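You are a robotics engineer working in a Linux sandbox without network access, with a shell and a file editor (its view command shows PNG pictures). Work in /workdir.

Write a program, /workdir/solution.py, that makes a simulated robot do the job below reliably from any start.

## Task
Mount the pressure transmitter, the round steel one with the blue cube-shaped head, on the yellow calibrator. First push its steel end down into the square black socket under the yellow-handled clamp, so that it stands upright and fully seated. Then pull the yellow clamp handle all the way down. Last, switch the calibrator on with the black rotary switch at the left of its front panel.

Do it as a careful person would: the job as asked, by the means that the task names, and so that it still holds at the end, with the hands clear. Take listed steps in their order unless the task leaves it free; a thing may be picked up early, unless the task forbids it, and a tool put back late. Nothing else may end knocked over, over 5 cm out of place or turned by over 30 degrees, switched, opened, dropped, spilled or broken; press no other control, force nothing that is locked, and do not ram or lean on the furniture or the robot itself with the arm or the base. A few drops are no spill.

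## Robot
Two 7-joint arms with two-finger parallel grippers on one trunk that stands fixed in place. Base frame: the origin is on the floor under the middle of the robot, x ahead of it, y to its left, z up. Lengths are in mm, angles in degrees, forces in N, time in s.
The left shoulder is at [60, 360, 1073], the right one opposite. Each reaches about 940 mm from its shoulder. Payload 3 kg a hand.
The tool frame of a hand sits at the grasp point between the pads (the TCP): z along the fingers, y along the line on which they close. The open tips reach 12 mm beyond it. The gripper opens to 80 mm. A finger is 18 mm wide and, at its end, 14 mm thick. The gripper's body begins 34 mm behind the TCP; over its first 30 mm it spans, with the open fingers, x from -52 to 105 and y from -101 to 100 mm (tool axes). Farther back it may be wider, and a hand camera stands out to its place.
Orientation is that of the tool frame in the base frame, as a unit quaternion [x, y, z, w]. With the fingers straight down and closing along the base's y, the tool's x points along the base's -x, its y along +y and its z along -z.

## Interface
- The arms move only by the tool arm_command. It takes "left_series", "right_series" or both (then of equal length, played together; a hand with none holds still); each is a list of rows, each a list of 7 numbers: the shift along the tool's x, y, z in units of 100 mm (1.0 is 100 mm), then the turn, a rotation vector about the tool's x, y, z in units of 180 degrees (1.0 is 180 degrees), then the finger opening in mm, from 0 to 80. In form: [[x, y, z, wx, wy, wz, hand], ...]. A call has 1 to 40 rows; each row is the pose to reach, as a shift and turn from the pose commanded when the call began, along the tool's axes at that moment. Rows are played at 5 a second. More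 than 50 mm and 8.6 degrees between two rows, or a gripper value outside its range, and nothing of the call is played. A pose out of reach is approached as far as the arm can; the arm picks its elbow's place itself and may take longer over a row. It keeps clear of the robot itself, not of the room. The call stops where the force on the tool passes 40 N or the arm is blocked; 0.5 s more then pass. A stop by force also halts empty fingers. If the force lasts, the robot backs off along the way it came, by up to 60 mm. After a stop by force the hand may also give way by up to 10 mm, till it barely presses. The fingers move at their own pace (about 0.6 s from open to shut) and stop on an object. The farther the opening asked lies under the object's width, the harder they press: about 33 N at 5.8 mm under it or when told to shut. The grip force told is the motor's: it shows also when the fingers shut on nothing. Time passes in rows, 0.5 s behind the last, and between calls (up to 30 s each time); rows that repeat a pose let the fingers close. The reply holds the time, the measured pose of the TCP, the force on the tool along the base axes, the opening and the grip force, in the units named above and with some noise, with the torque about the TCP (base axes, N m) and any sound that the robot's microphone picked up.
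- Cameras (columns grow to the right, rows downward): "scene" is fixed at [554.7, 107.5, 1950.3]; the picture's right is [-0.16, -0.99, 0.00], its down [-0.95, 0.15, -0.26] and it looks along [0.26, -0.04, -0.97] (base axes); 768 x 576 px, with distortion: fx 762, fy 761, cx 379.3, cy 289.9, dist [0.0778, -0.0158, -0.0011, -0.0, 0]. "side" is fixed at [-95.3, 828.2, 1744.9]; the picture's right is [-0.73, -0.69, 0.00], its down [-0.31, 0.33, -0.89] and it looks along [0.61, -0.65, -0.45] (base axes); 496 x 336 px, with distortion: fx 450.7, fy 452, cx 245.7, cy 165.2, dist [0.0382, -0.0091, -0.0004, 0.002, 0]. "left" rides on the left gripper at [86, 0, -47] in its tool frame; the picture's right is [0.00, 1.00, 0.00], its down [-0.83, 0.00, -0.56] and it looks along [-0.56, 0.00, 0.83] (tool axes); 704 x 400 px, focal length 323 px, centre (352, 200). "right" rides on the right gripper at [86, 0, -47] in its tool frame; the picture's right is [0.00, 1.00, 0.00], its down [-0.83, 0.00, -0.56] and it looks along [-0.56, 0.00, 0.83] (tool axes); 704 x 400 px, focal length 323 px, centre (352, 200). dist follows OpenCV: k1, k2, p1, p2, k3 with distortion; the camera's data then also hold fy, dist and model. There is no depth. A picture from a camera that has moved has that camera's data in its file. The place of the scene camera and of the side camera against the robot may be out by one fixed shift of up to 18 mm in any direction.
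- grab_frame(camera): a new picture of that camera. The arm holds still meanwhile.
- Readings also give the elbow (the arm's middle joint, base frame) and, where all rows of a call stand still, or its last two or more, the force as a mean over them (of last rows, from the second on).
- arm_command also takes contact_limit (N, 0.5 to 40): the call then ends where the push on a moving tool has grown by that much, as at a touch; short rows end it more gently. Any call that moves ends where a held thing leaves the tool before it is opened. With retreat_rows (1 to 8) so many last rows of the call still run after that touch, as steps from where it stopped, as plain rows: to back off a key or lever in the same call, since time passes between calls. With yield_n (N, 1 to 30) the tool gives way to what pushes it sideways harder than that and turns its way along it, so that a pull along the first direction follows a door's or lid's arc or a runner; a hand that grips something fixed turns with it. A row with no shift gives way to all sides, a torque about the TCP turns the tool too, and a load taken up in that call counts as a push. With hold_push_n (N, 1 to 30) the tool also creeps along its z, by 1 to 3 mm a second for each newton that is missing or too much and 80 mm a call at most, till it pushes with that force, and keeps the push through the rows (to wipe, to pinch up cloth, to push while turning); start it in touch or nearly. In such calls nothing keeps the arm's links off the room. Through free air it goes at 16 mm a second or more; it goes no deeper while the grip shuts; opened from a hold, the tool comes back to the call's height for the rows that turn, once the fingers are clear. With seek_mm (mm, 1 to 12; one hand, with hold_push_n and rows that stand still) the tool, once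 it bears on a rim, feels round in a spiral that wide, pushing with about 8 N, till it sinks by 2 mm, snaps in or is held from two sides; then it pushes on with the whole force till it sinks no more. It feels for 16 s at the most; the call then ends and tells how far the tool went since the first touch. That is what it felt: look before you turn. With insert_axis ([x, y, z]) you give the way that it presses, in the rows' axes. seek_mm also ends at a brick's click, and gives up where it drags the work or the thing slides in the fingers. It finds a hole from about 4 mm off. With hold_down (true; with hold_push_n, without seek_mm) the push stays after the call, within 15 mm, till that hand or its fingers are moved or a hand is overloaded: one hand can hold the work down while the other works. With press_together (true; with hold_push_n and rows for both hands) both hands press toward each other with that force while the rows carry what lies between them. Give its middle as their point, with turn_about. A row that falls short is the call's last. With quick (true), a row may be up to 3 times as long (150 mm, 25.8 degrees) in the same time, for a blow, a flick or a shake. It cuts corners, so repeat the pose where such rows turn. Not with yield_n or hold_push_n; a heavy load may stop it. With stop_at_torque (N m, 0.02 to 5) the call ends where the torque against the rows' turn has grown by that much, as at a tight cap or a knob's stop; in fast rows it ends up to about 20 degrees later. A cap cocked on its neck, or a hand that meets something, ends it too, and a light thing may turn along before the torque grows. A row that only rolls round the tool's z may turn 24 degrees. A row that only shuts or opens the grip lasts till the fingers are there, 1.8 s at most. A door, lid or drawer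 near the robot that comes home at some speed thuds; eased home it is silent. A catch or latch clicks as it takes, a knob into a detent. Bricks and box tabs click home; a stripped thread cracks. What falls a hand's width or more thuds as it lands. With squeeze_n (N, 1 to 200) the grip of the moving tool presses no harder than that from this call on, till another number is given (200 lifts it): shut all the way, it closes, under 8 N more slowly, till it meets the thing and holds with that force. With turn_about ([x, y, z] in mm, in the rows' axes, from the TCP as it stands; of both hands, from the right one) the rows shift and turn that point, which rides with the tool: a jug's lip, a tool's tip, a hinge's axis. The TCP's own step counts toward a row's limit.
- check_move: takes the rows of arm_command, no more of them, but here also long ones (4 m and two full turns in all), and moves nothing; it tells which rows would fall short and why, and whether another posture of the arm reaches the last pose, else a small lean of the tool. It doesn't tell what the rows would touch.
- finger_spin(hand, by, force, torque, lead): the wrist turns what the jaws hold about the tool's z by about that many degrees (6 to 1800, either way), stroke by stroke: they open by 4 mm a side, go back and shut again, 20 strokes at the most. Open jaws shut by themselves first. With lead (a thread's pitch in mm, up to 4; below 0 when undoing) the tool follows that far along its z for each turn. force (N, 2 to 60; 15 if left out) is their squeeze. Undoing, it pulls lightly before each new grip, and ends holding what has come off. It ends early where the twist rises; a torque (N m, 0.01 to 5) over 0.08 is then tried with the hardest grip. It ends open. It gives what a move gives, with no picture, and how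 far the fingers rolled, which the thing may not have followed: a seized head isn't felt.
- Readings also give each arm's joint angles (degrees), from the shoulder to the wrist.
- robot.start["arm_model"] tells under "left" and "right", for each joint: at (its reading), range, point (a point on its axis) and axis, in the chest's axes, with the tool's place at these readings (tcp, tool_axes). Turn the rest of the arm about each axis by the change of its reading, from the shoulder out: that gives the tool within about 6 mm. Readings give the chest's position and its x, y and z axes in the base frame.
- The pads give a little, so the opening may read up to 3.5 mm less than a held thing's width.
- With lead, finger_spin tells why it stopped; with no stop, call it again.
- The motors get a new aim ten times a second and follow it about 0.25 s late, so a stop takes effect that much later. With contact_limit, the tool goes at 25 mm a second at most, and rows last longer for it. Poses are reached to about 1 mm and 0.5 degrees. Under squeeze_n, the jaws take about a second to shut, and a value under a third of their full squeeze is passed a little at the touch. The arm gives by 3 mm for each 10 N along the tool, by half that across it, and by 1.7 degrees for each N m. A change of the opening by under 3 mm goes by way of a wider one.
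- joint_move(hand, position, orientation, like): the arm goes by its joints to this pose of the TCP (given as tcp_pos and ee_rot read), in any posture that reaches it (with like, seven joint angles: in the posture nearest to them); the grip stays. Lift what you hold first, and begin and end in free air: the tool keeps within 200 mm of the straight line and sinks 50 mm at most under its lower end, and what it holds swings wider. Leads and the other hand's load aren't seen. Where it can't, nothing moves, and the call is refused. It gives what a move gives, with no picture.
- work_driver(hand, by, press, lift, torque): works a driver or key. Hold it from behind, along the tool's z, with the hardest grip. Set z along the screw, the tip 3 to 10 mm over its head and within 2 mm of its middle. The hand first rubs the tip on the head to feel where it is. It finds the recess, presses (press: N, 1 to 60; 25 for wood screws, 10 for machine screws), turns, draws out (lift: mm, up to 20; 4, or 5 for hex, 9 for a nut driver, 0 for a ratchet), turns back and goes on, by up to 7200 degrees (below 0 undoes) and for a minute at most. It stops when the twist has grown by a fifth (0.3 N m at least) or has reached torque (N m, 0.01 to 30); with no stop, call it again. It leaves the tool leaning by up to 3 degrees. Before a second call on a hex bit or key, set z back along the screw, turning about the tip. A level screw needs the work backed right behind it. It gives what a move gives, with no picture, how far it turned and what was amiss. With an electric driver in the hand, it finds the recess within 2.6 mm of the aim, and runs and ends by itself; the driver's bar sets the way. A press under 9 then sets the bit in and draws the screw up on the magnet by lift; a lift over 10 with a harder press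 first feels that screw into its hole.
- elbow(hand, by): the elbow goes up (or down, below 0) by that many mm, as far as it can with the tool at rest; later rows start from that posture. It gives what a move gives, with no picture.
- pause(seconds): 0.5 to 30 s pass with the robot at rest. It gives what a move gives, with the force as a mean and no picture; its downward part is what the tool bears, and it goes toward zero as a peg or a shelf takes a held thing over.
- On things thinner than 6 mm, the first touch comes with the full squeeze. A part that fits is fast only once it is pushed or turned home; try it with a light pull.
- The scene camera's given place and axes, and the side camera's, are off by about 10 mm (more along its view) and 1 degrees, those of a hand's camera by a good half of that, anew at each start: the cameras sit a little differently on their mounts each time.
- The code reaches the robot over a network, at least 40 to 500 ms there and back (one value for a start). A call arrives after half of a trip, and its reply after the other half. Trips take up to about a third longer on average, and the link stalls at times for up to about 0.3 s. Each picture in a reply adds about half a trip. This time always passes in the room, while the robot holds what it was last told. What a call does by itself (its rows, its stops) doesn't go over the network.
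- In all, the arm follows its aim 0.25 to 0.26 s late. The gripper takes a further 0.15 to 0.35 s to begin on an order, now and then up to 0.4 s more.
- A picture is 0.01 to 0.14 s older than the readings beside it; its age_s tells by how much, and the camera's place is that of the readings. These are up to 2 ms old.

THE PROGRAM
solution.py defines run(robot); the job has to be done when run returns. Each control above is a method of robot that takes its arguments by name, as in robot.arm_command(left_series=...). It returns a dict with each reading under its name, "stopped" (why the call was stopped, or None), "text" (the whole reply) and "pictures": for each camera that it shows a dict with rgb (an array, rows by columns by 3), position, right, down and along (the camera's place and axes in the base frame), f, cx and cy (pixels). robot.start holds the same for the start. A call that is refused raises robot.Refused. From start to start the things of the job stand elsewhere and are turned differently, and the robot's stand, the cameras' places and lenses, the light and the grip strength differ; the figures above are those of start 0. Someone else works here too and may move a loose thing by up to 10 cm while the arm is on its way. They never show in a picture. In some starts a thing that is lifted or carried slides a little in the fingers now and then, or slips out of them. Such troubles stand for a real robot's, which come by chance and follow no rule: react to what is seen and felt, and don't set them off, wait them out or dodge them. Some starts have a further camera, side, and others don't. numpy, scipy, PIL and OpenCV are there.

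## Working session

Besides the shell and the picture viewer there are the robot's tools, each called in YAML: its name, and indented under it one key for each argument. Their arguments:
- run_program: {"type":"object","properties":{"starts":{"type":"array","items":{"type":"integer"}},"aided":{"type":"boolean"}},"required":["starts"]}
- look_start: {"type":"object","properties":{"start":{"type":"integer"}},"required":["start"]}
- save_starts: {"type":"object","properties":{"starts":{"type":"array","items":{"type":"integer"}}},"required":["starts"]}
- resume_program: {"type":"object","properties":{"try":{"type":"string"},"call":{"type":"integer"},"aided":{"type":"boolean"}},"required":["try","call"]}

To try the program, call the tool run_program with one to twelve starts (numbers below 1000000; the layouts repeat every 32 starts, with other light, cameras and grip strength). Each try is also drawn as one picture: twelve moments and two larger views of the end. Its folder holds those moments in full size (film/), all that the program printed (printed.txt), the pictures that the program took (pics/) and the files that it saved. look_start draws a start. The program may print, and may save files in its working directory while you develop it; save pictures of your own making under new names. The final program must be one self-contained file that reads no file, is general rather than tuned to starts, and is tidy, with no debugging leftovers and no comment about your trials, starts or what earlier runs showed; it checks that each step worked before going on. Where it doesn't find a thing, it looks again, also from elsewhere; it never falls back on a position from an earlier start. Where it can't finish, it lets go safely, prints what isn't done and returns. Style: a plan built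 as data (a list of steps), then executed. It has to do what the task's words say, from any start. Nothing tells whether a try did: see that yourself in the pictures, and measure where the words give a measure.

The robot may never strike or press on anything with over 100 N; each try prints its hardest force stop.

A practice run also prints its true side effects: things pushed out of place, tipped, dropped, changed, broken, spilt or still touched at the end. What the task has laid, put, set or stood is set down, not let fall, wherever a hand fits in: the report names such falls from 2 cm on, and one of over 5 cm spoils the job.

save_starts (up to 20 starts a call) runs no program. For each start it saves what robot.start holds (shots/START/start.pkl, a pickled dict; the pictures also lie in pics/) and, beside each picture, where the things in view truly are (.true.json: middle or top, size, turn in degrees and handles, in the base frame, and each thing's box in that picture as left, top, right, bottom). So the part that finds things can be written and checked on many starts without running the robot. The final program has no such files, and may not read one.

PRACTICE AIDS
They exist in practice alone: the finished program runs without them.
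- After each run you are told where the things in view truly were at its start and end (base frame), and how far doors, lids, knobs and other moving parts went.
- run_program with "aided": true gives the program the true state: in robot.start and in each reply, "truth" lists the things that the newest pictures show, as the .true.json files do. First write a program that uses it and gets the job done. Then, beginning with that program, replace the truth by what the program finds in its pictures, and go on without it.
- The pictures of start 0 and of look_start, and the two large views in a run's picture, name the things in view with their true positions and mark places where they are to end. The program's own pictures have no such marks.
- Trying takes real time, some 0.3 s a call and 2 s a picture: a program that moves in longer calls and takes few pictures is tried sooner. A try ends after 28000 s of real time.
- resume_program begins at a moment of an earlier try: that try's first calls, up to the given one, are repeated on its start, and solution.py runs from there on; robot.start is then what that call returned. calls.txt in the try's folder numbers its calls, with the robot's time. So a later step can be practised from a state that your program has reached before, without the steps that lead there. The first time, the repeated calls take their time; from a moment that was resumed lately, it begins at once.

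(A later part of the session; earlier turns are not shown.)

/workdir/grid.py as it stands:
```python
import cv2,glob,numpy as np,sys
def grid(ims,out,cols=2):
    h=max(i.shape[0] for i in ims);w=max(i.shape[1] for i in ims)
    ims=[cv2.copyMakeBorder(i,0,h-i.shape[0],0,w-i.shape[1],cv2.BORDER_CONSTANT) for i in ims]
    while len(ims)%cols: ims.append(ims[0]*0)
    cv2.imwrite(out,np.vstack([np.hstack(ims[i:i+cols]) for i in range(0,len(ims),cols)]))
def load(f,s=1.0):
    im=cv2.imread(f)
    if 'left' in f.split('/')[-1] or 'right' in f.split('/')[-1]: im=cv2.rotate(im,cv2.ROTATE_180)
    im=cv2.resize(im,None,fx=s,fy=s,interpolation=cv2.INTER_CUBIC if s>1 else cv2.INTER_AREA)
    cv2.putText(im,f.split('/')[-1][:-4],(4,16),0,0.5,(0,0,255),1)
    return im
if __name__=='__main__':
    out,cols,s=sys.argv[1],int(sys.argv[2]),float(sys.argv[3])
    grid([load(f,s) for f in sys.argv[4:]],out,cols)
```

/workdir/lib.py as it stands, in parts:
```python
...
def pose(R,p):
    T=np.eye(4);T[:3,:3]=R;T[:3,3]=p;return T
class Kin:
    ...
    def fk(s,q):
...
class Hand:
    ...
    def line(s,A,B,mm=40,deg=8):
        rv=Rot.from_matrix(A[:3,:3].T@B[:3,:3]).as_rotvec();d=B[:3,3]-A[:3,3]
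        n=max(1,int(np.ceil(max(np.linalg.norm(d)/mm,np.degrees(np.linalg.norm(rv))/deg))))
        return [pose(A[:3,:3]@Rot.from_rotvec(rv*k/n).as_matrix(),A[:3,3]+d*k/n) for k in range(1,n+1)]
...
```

View /workdir/work/a.png

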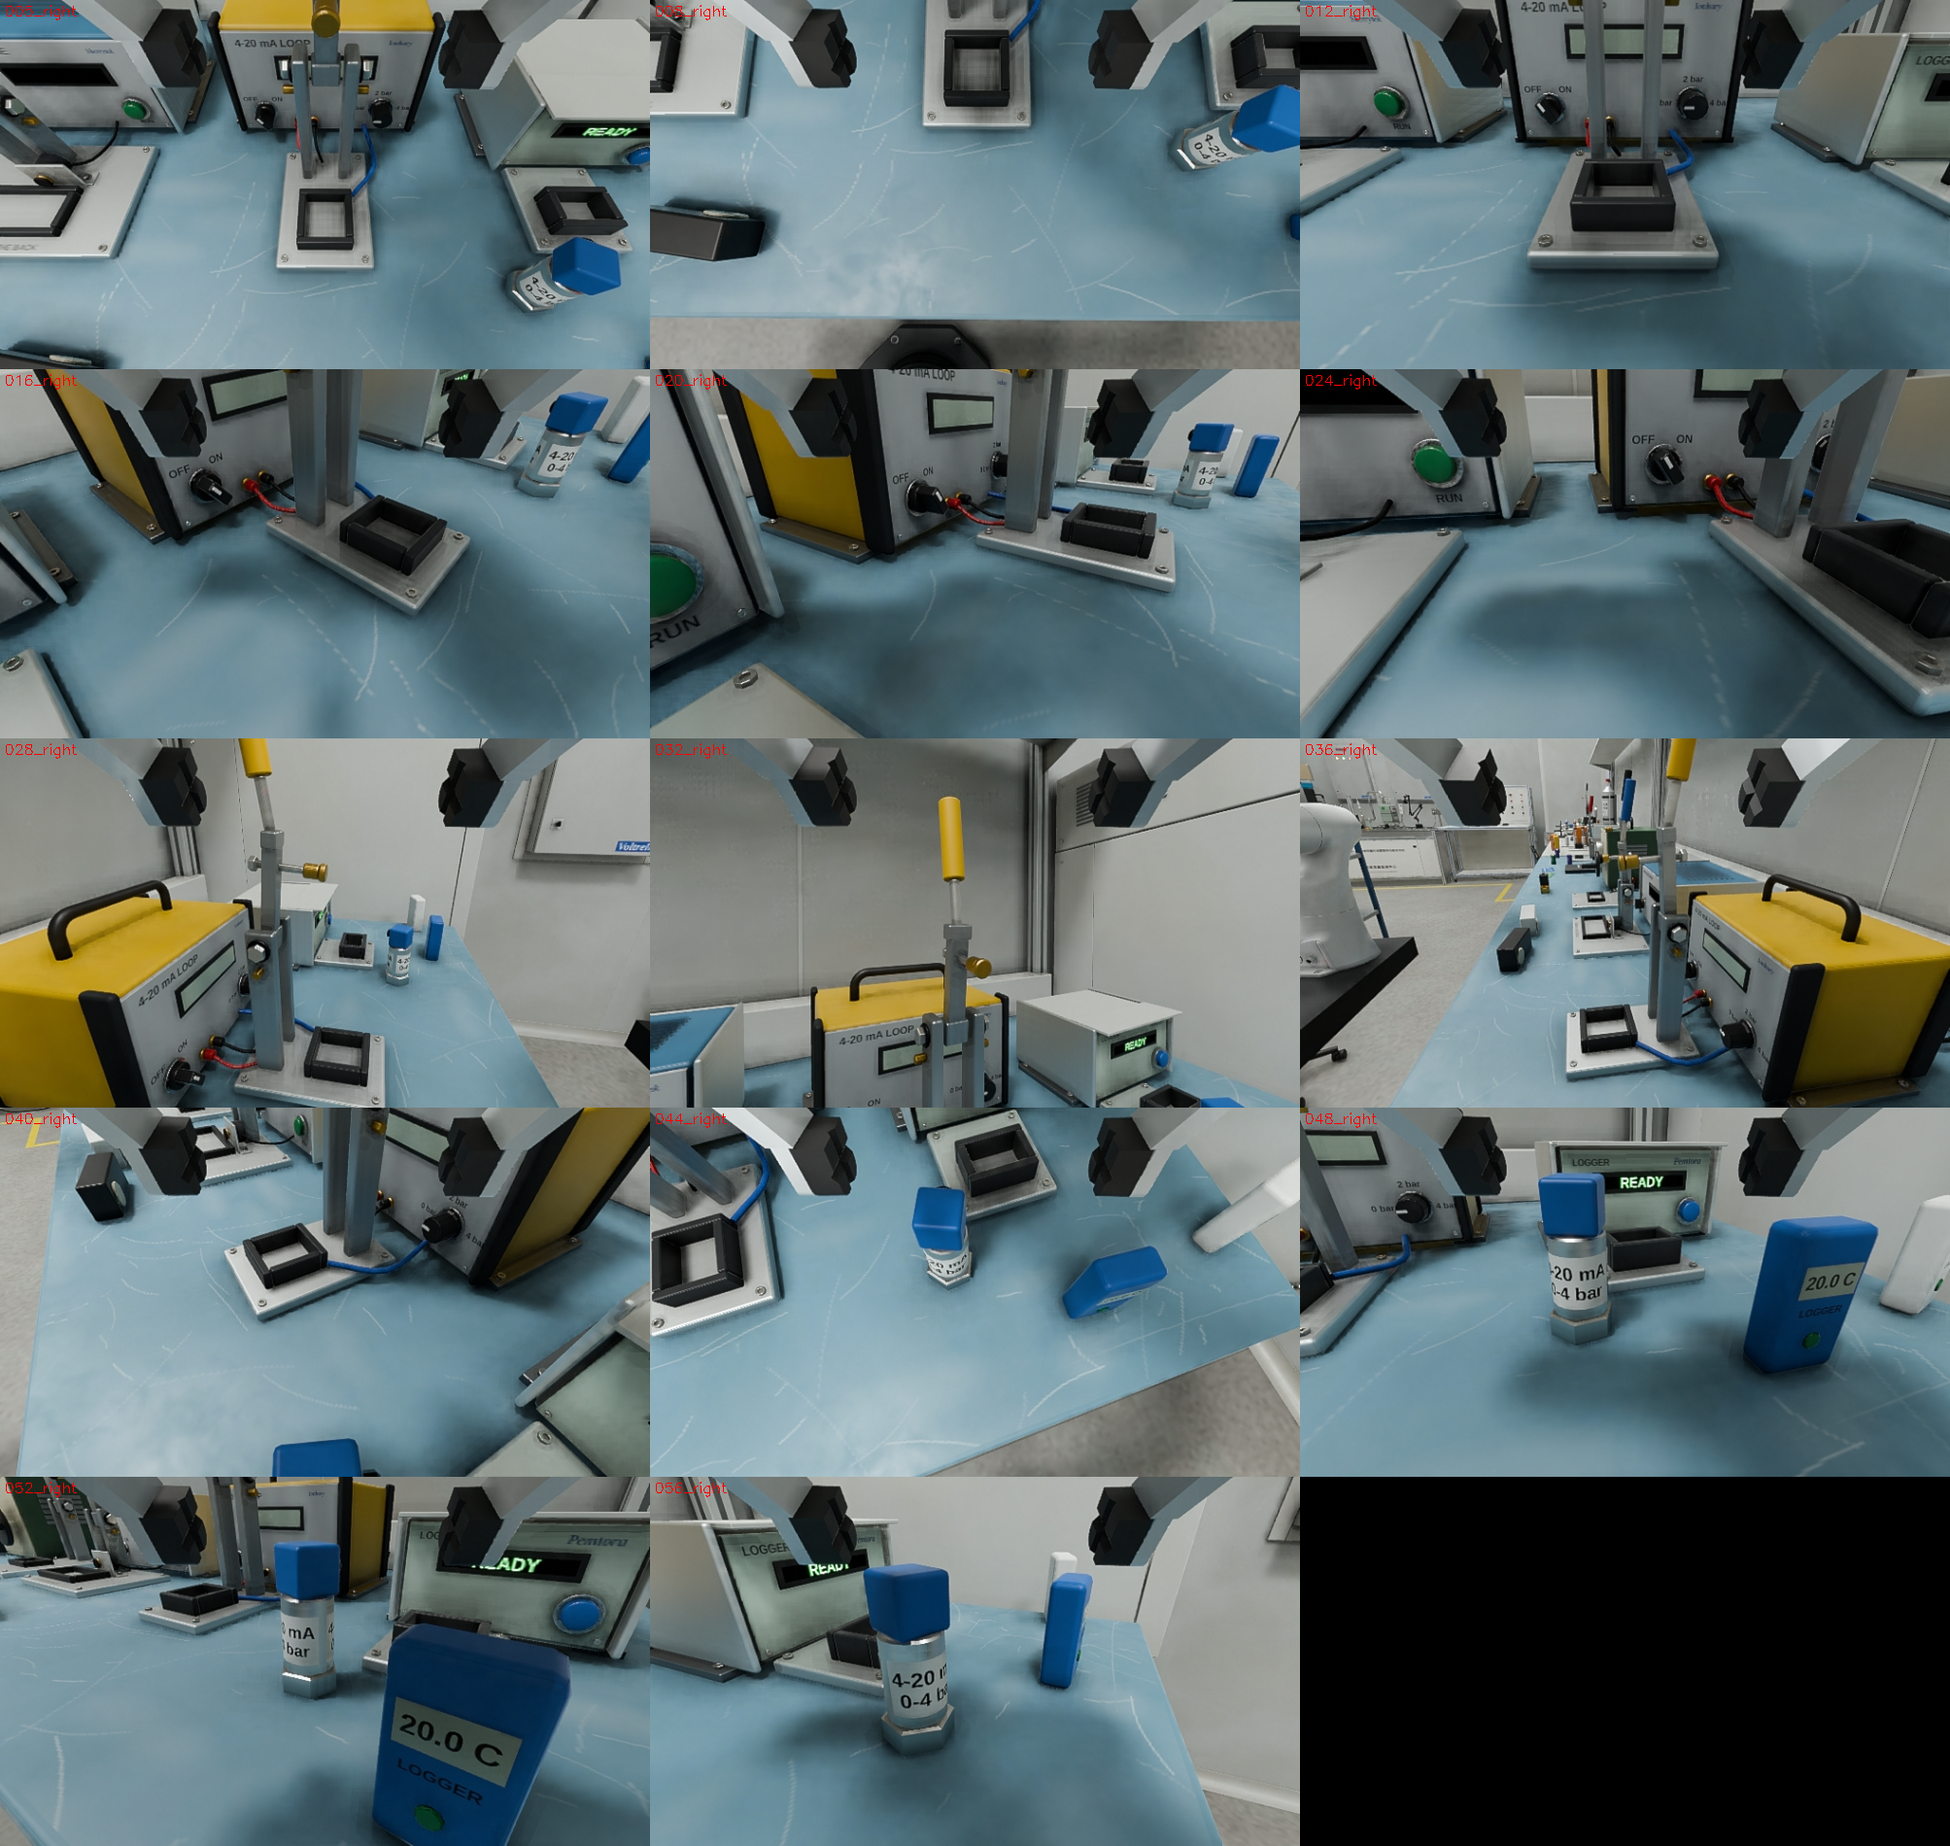

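```bash
cd /workdir && cat > ba.py <<'E'
import pickle,cv2,numpy as np,itertools
from scipy.optimize import least_squares
from lib import *
np.set_printoptions(suppress=True,precision=2)
L=pickle.load(open('runs/004_start31/log.pkl','rb'))
P=[r['pictures']['right'] for r in L]
def cam(p,x):
    R=Rot.from_matrix(np.array([p['right'],p['down'],p['along']]).T).as_matrix()
    return R@Rot.from_rotvec(np.radians(x[3:6])).as_matrix(), p['position']+R@x[:3]
if __name__=='__main__':
    for r in L[:3]:
        p=r['pictures']['right'];T=pose(Rot.from_quat(r['right_ee_rot']).as_matrix(),r['right_tcp_pos'])
        R,c=cam(p,np.zeros(6));print(np.linalg.inv(T)@pose(R,c))
    sift=cv2.SIFT_create(contrastThreshold=0.015)
    K=[]
    for p in P:
        g=cv2.cvtColor(p['rgb'],cv2.COLOR_RGB2GRAY)
        m=np.full(g.shape,255,np.uint8);m[295:,:235]=0;m[295:,465:]=0
        K.append(sift.detectAndCompute(g,m))
    M=[]
    def ray(p,uv): return np.c_[(uv[:,0]-p['cx'])/p['f'],(uv[:,1]-p['cy'])/p['f'],np.ones(len(uv))]
    def epi(x,i,j,a,b):
        Ri,ci=cam(P[i],x);Rj,cj=cam(P[j],x)
        da=ray(P[i],a+x[6:8])@Ri.T;db=ray(P[j],b+x[6:8])@Rj.T;t=cj-ci
        na=np.cross(t,da)@Rj;nb=np.cross(t,db)@Ri
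        e=(np.cross(t,da)*db).sum(1)
        return 322.8*e/np.sqrt(na[:,0]**2+na[:,1]**2+nb[:,0]**2+nb[:,1]**2)
    for i,j in itertools.combinations(range(len(P)),2):
        mm=cv2.BFMatcher().knnMatch(K[i][1],K[j][1],k=2)
        g=[m for m,n in mm if m.distance<0.72*n.distance]
        if len(g)<5: continue
        a=np.array([K[i][0][m.queryIdx].pt for m in g]);b=np.array([K[j][0][m.trainIdx].pt for m in g])
        ok=np.abs(epi(np.zeros(8),i,j,a,b))<10
        if ok.sum()>=4: M.append((i,j,a[ok],b[ok]))
    print(sum(len(m[2]) for m in M))
    x=np.zeros(8)
    for s in (3,1,0.4):
        r=least_squares(lambda x:np.concatenate([epi(np.r_[x[:6],0.25,0.25],*m) for m in M]),x,loss='cauchy',f_scale=s);x=r.x
        print(x,np.median(np.abs(r.fun)))
    print(np.sqrt(np.diag(np.linalg.pinv(r.jac.T@r.jac)))*0.4)
    np.save('work/he31.npy',x[:6])
E
python3 ba.py
```

```text
Traceback (most recent call last):
  File "/workdir/ba.py", line 12, in <module>
    p=r['pictures']['right'];T=pose(Rot.from_quat(r['right_ee_rot']).as_matrix(),r['right_tcp_pos'])
                                                  ~^^^^^^^^^^^^^^^^
KeyError: 'right_ee_rot'
```

```bash
cd /workdir && python3 - <<'E'
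import pickle
L=pickle.load(open('runs/004_start31/log.pkl','rb'))
print({k:v for k,v in L[0].items() if k not in('pictures','truth')})
print({k:v for k,v in L[0]['pictures']['right'].items() if k!='rgb'})
E
sed -i 's/for r in L\[:3\]:/for r in []:/' ba.py; python3 ba.py
```

```text
{'stopped': None, 'text': 'taken', 'taken': ''}
{'position': array([ 553.5, -169.9, 1150.5]), 'right': array([-7.e-04,  1.e+00, -6.e-04]), 'down': array([0.8275, 0.001 , 0.5615]), 'along': array([ 0.5615,  0.    , -0.8275]), 'f': 322.8, 'cx': 352.0, 'cy': 200.0, 'age_s': 0.089}
312
[ 0.07  2.1  -2.44  0.37 -0.   -0.26  0.    0.  ] 0.8194908180839638
[-1.18  1.76 -2.9   0.43  0.17 -0.28  0.    0.  ] 0.6881865975608779
[-1.56  2.02 -2.89  0.48  0.21 -0.28  0.    0.  ] 0.6286110071769497
[0.25 0.32 0.18 0.06 0.04 0.04 0.   0.  ]
```

```bash
cd /workdir && python3 - <<'E'
import pickle,numpy as np
from lib import *
np.set_printoptions(suppress=True,precision=2)
for i in range(0,12):
    s=pickle.load(open(f'shots/{i}/start.pkl','rb'))
    o=[]
    for h in('left','right'):
        p=s['pictures'][h];T=pose(Rot.from_quat(s[h+'_ee_rot']).as_matrix(),s[h+'_tcp_pos'])
        R=np.array([p['right'],p['down'],p['along']]).T
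        D=np.linalg.inv(T)@pose(R,p['position'])
        k=Kin(s,h)
        o+=[D[:3,3],D[:3,2]*100,k.T0[:3,3]-T[:3,3]]
    print(*o)
L=pickle.load(open('runs/003_start31/log.pkl','rb'))
import re
txt=open('runs/003_start31/printed.txt').read()
pos=[eval(x) for x in re.findall(r'right_tcp_pos: (.*)',txt)];qs=[eval(x) for x in re.findall(r'right_ee_rot: (.*)',txt)];js=[eval(x) for x in re.findall(r'right_joint angles: (.*)',txt)]
s=pickle.load(open(f'shots/31/start.pkl','rb'));k=Kin(s,'right')
for r,a,b,j in zip(L,pos,qs,js):
    p=r['pictures']['right'];T=pose(Rot.from_quat(b).as_matrix(),a)
    R=np.array([p['right'],p['down'],p['along']]).T
    D=np.linalg.inv(T)@pose(R,p['position']);print(D[:3,3],D[:3,2]*100,k.fk(j)[0][:3,3]-a)
E
```

```text
[ 86.   -0.1 -48.2] [-56.17  -0.09  82.73] [0.05 0.02 0.1 ] [ 85.6    0.52 -46.6 ] [-56.17  -0.08  82.74] [-0.02  0.02 -0.1 ]
[ 85.4   0.1 -48.1] [-56.35   0.01  82.62] [0.16 0.01 0.1 ] [ 86.9   0.4 -46.5] [-56.31  -0.01  82.65] [-0.12  0.01  0.1 ]
[ 85.9   0.2 -48. ] [-56.32   0.13  82.63] [-0.1  0.1 -0.1] [ 85.4   0.4 -46.7] [-56.32   0.13  82.63] [-0.2  0.  -0.2]
[ 87.   -0.1 -47.2] [-56.23  -0.08  82.69] [-0.12  0.01  0.1 ] [ 86.1   0.7 -46.7] [-56.22  -0.08  82.69] [-0.01  0.02  0.  ]
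[ 85.2  -0.2 -48.4] [-56.31   0.08  82.64] [ 0.07 -0.19 -0.1 ] [ 86.7  -0.2 -46.6] [-56.31   0.11  82.64] [ 0.   -0.17 -0.1 ]
[ 85.6   0.2 -48.5] [-56.3   -0.05  82.65] [0.1 0.  0.1] [ 85.4  -1.  -46.4] [-56.3   -0.08  82.66] [-0.3 -0.3 -0.1]
[ 86.2   0.2 -48.2] [-56.11  -0.16  82.77] [-0.06  0.11  0.2 ] [ 88.2   0.3 -44.8] [-56.08  -0.12  82.8 ] [0.17 0.11 0.3 ]
[ 86.3   0.4 -48.3] [-56.27   0.11  82.67] [-0.34 -0.08  0.  ] [ 84.9  -0.1 -46.6] [-56.26   0.14  82.67] [-0.02 -0.1   0.  ]
[ 86.1   0.  -47.8] [-56.31  -0.03  82.64] [-0.1  0.1  0. ] [ 85.5   0.5 -46.7] [-56.3   -0.04  82.65] [ 0.   0.1 -0.1]
[ 85.7   0.1 -48.1] [-56.3   -0.04  82.65] [0.  0.  0.1] [ 85.6  -0.7 -46.6] [-56.24  -0.06  82.68] [ 0.   0.1 -0.2]
[ 86.   -0.2 -48.1] [-56.36  -0.07  82.6 ] [-0.1 -0.1 -0.2] [ 85.7   0.9 -46.7] [-56.36  -0.08  82.6 ] [ 0.   0.2 -0.1]
[ 85.7  -0.3 -48.2] [-56.17  -0.05  82.74] [ 0.1 -0.1 -0.1] [ 86.3   0.6 -46.4] [-56.15  -0.05  82.75] [ 0.   0.  -0.1]
[ 86.06  -0.59 -46.26] [-56.13  -0.09  82.76] [ 0.32 -0.71 -0.44]
[ 86.14  -0.51 -47.18] [-56.29   0.01  82.66] [ 0.29  0.   -0.6 ]
[ 85.92  -0.68 -46.81] [-56.14  -0.01  82.75] [ 0.6  -0.27 -0.14]
[ 86.99  -0.03 -46.89] [-56.15   0.05  82.74] [-0.26  0.67 -0.76]
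[ 86.28  -0.39 -46.61] [-56.14   0.02  82.75] [-0.12 -0.35 -0.7 ]
[ 85.51  -0.92 -46.65] [-56.18  -0.17  82.72] [ 0.28 -0.08  0.03]
```

```bash
cd /workdir && cat > ortho.py <<'E'
import pickle,cv2,numpy as np
from ba import *
from grid import grid
he=np.load('work/he31.npy')
O=np.array([700,-170,0.])
def proj(p,X,he=he):
    R,c=cam(p,he);q=(np.asarray(X,float)+O-c)@R
    return np.stack([q[...,0]/q[...,2]*p['f']+p['cx']-0.5,q[...,1]/q[...,2]*p['f']+p['cy']-0.5],-1)
def ortho(p,ax,val,ra,rb,s=5,step=10,gamma=0.7):
    """plane ax=val ; picture columns along ra=(axis,from,to), rows along rb"""
    a=np.linspace(ra[1],ra[2],int(abs(ra[2]-ra[1])*s)+1);b=np.linspace(rb[1],rb[2],int(abs(rb[2]-rb[1])*s)+1)
    X=np.zeros((len(b),len(a),3));X[...,ax]=val;X[...,ra[0]]=a[None];X[...,rb[0]]=b[:,None]
    m=proj(p,X).astype(np.float32)
    im=cv2.remap(p['rgb'][...,::-1].copy(),m[...,0],m[...,1],cv2.INTER_CUBIC)
    im=(255*(im/255.)**gamma).astype(np.uint8);ov=im.copy()
    for t in range(int(np.ceil(min(ra[1:])/step))*step,int(max(ra[1:]))+1,step):
        x=int(np.argmin(abs(a-t)));cv2.line(ov,(x,0),(x,len(b)),(0,255,0),1);cv2.putText(im,str(t),(x,12),0,0.36,(0,0,255),1);cv2.putText(ov,str(t),(x,12),0,0.36,(0,0,255),1)
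    for t in range(int(np.ceil(min(rb[1:])/step))*step,int(max(rb[1:]))+1,step):
        y=int(np.argmin(abs(b-t)));cv2.line(ov,(0,y),(len(a),y),(0,255,0),1);cv2.putText(im,str(t),(0,y),0,0.36,(0,0,255),1);cv2.putText(ov,str(t),(0,y),0,0.36,(0,0,255),1)
    return cv2.addWeighted(im,0.7,ov,0.3,0)
if __name__=='__main__':
    grid([ortho(P[i],2,z,(1,60,-60),(0,110,-60),s=4) for z in (862,880) for i in (0,1,3,9)],'work/a.png',4)
E
python3 ortho.py
```

```text
(no output)
```

View /workdir/work/a.png

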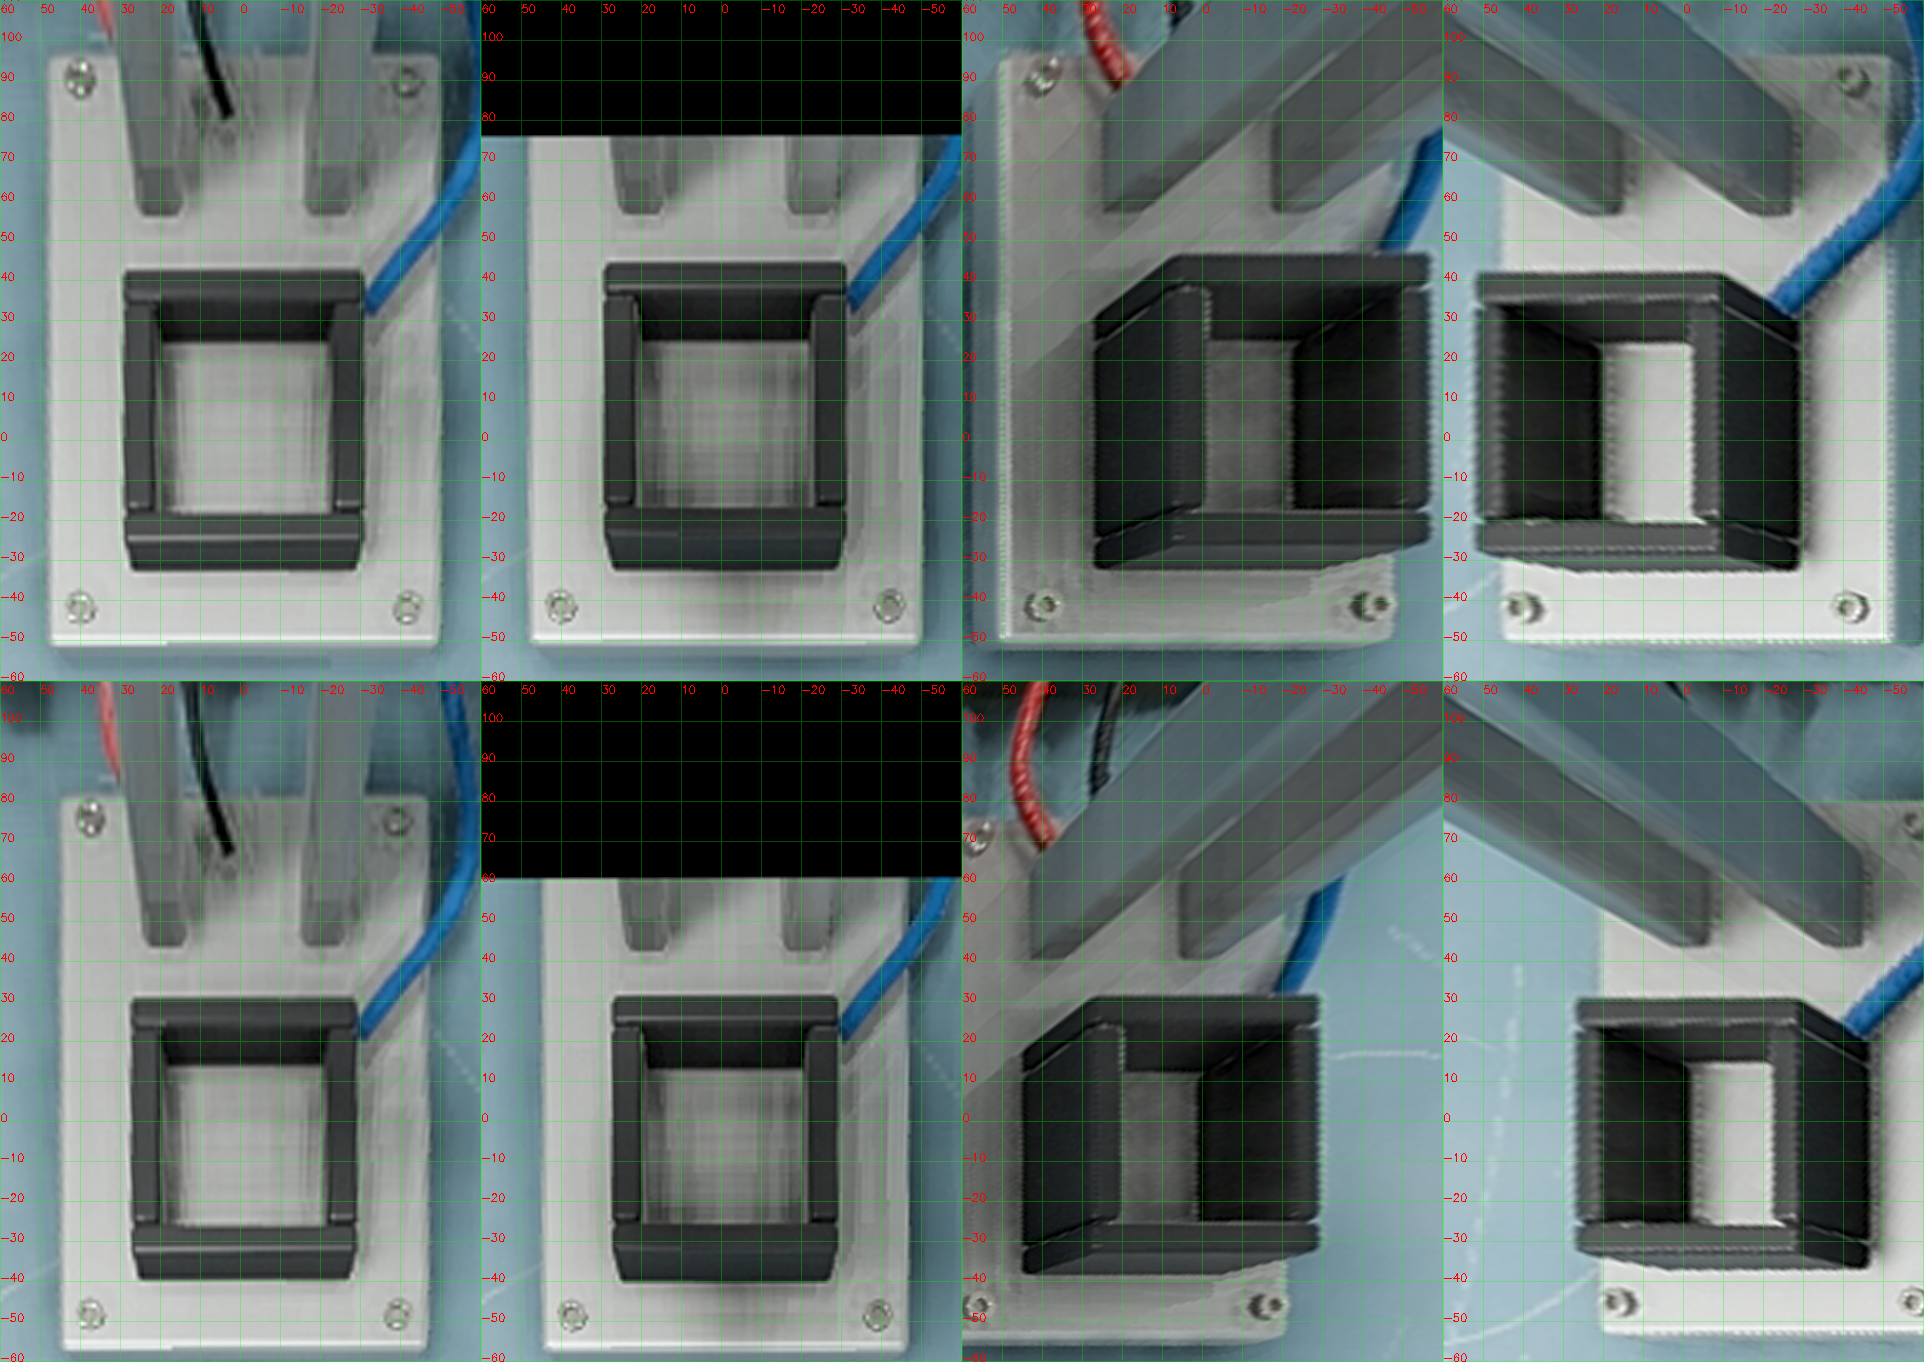

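```bash
cd /workdir && python3 - <<'E'
from ortho import *
grid([ortho(P[i],0,140,(1,130,-130),(2,1020,845),s=3.6) for i in (0,2,5,3)],'work/a.png',2)
grid([ortho(P[6],1,0,(0,160,-40),(2,1240,845),s=2.6),ortho(P[7],1,0,(0,160,-40),(2,1240,845),s=2.6),ortho(P[7],0,74,(1,50,-50),(2,1240,845),s=2.6),ortho(P[4],1,75,(0,160,100),(2,925,865),s=9,step=5)],'work/b.png',4)
E
```

```text
(no output)
```

View /workdir/work/a.png

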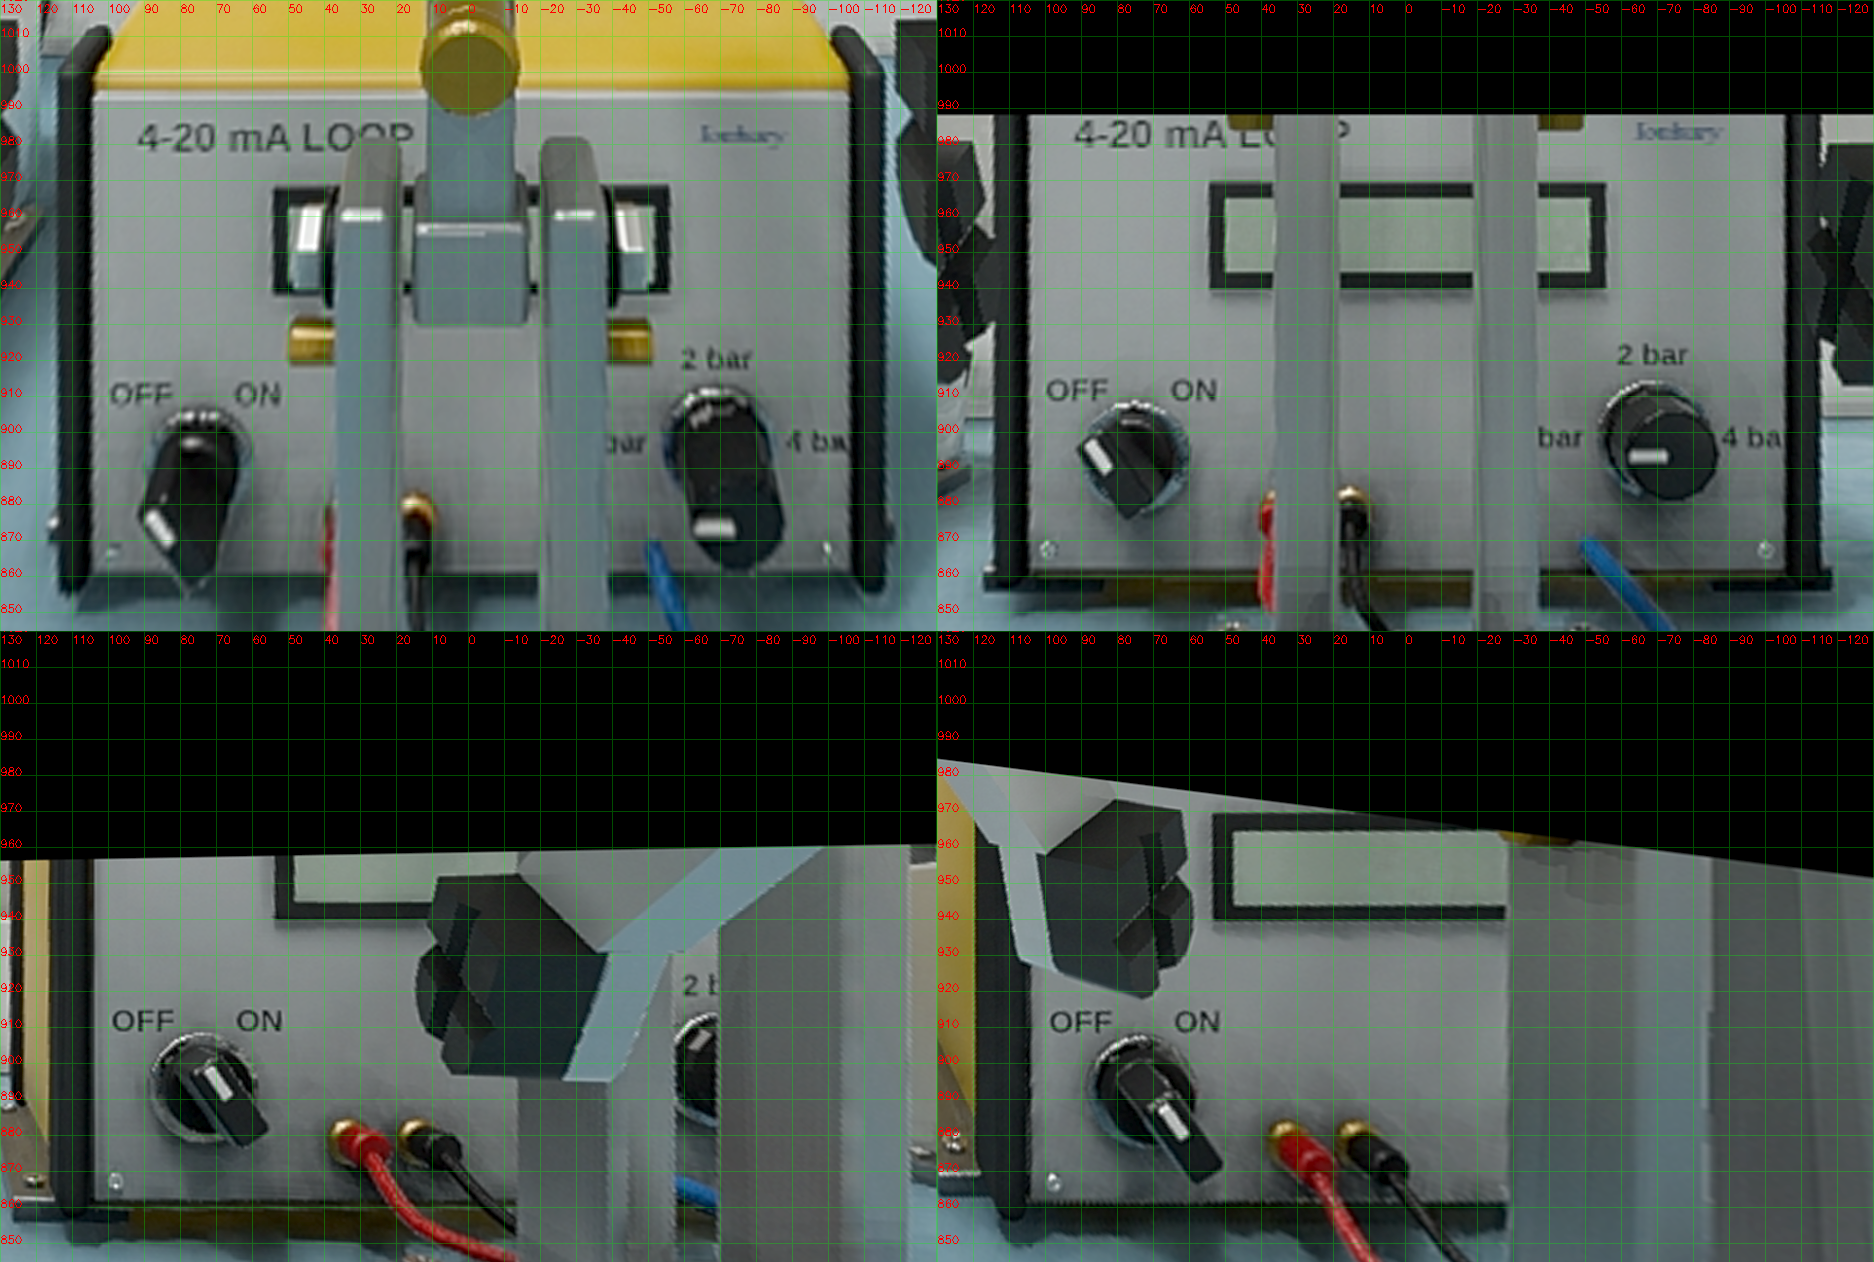

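View /workdir/work/b.png

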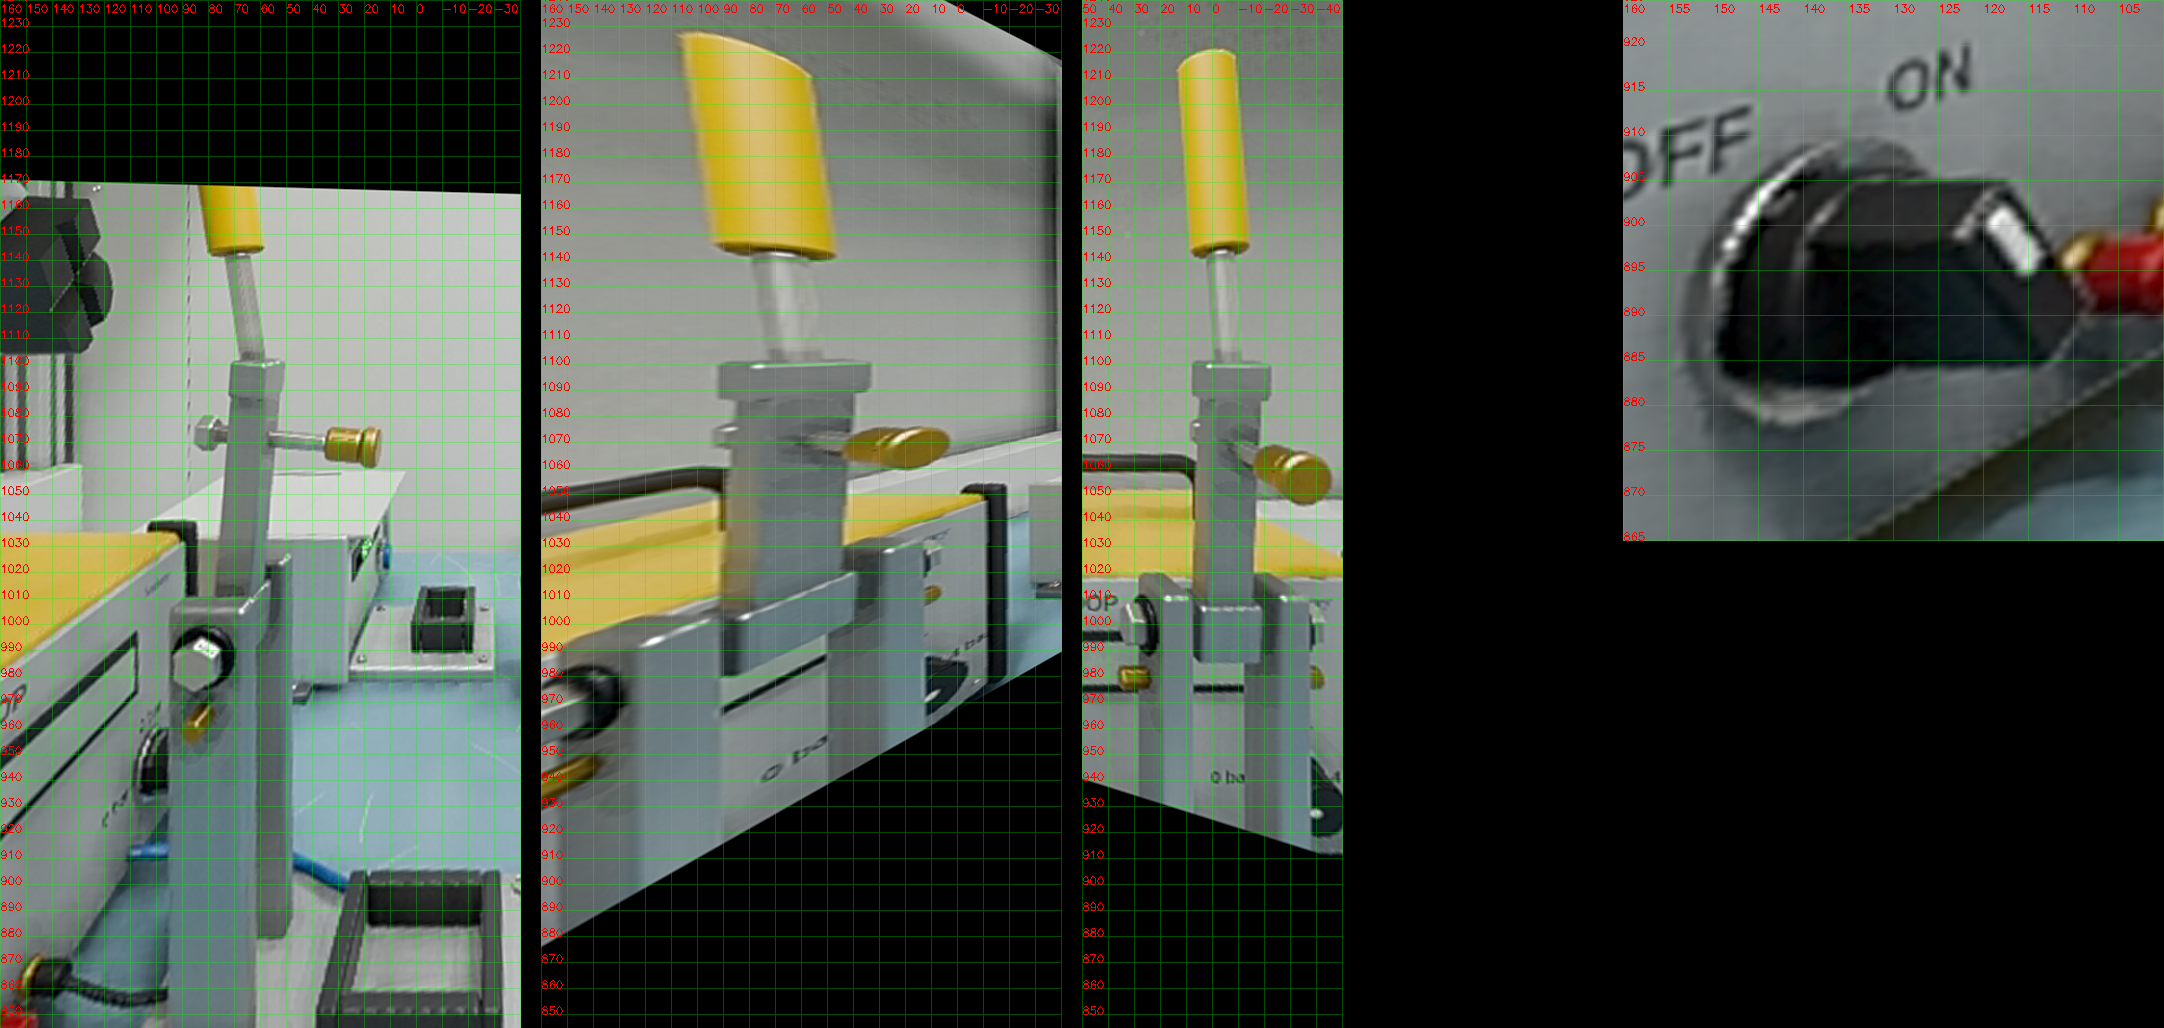

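```bash
cd /workdir && python3 - <<'E'
from ortho import *
def box(c,h,R=np.eye(3)):
    s=np.array([[a,b,d] for a in(-1,1) for b in(-1,1) for d in(-1,1)])
    V=c+(s*h)@R.T
    return [(V[i],V[j]) for i in range(8) for j in range(i) if (s[i]!=s[j]).sum()==1]
def prism(c,r,z0,z1,n,ph,vert=True):
    a=np.radians(ph+np.arange(n+1)*360/n);E=[]
    for i in range(n):
        p=np.r_[c[:2]+r*np.array([np.cos(a[i]),np.sin(a[i])]),0];q=np.r_[c[:2]+r*np.array([np.cos(a[i+1]),np.sin(a[i+1])]),0]
        E+=[(p+z0*Z,q+z0*Z),(p+z1*Z,q+z1*Z)]
        if vert:E.append((p+z0*Z,p+z1*Z))
    return E
c=np.array([630,-368,0.])-O;R=rot(Z,65)
E=box(c+932*Z,[14,14,14],R)+prism(c,20,850,864,6,65+30)+prism(c,16,864,916,24,0,False)
ims=[]
for i in (3,4,10,11,12,13):
    m=proj(P[i],c+898*Z);w=60 if i<5 else 110;s=440/w
    A=np.array([[-s,0,s*m[0]+220],[0,-s,s*m[1]+440]])
    im=cv2.warpAffine(P[i]['rgb'][...,::-1].copy(),A,(440,880),flags=cv2.INTER_CUBIC)
    im=(255*(im/255.)**0.7).astype(np.uint8);ov=im.copy()
    for a,b in E:
        a,b=[A@np.r_[proj(P[i],x),1] for x in(a,b)]
        cv2.line(ov,tuple((a*16).astype(int)),tuple((b*16).astype(int)),(0,0,255),1,cv2.LINE_AA,4)
    ims.append(cv2.addWeighted(im,0.5,ov,0.5,0))
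grid([cv2.resize(i,None,fx=.75,fy=.75) for i in ims],'work/a.png',6)
# gland from scene shots
ims=[]
import json
for i in (0,2,3,4,5,7,9,13,14,19,24,29):
    s=pickle.load(open(f'shots/{i}/start.pkl','rb'));t=[x for x in json.load(open(f'shots/{i}/pics/000_scene.true.json'))['things'] if x['name']=='pressure transmitter'][0]
    b=t['box'];cx,cy=(b[0]+b[2])//2,(b[1]+b[3])//2
    im=cv2.resize(s['pictures']['scene']['rgb'][cy-35:cy+35,cx-35:cx+35,::-1],None,fx=4.5,fy=4.5,interpolation=cv2.INTER_CUBIC)
    p=s['pictures']['scene'];d=rot(Z,t['yaw'])[:,0]
    cv2.line(im,(30,30),(int(30+25*d@p['right']),int(30+25*d@p['down'])),(0,0,255),2);cv2.circle(im,(30,30),3,(0,0,0),-1)
    ims.append(im)
grid(ims,'work/b.png',6)
E
```

```text
(no output)
```

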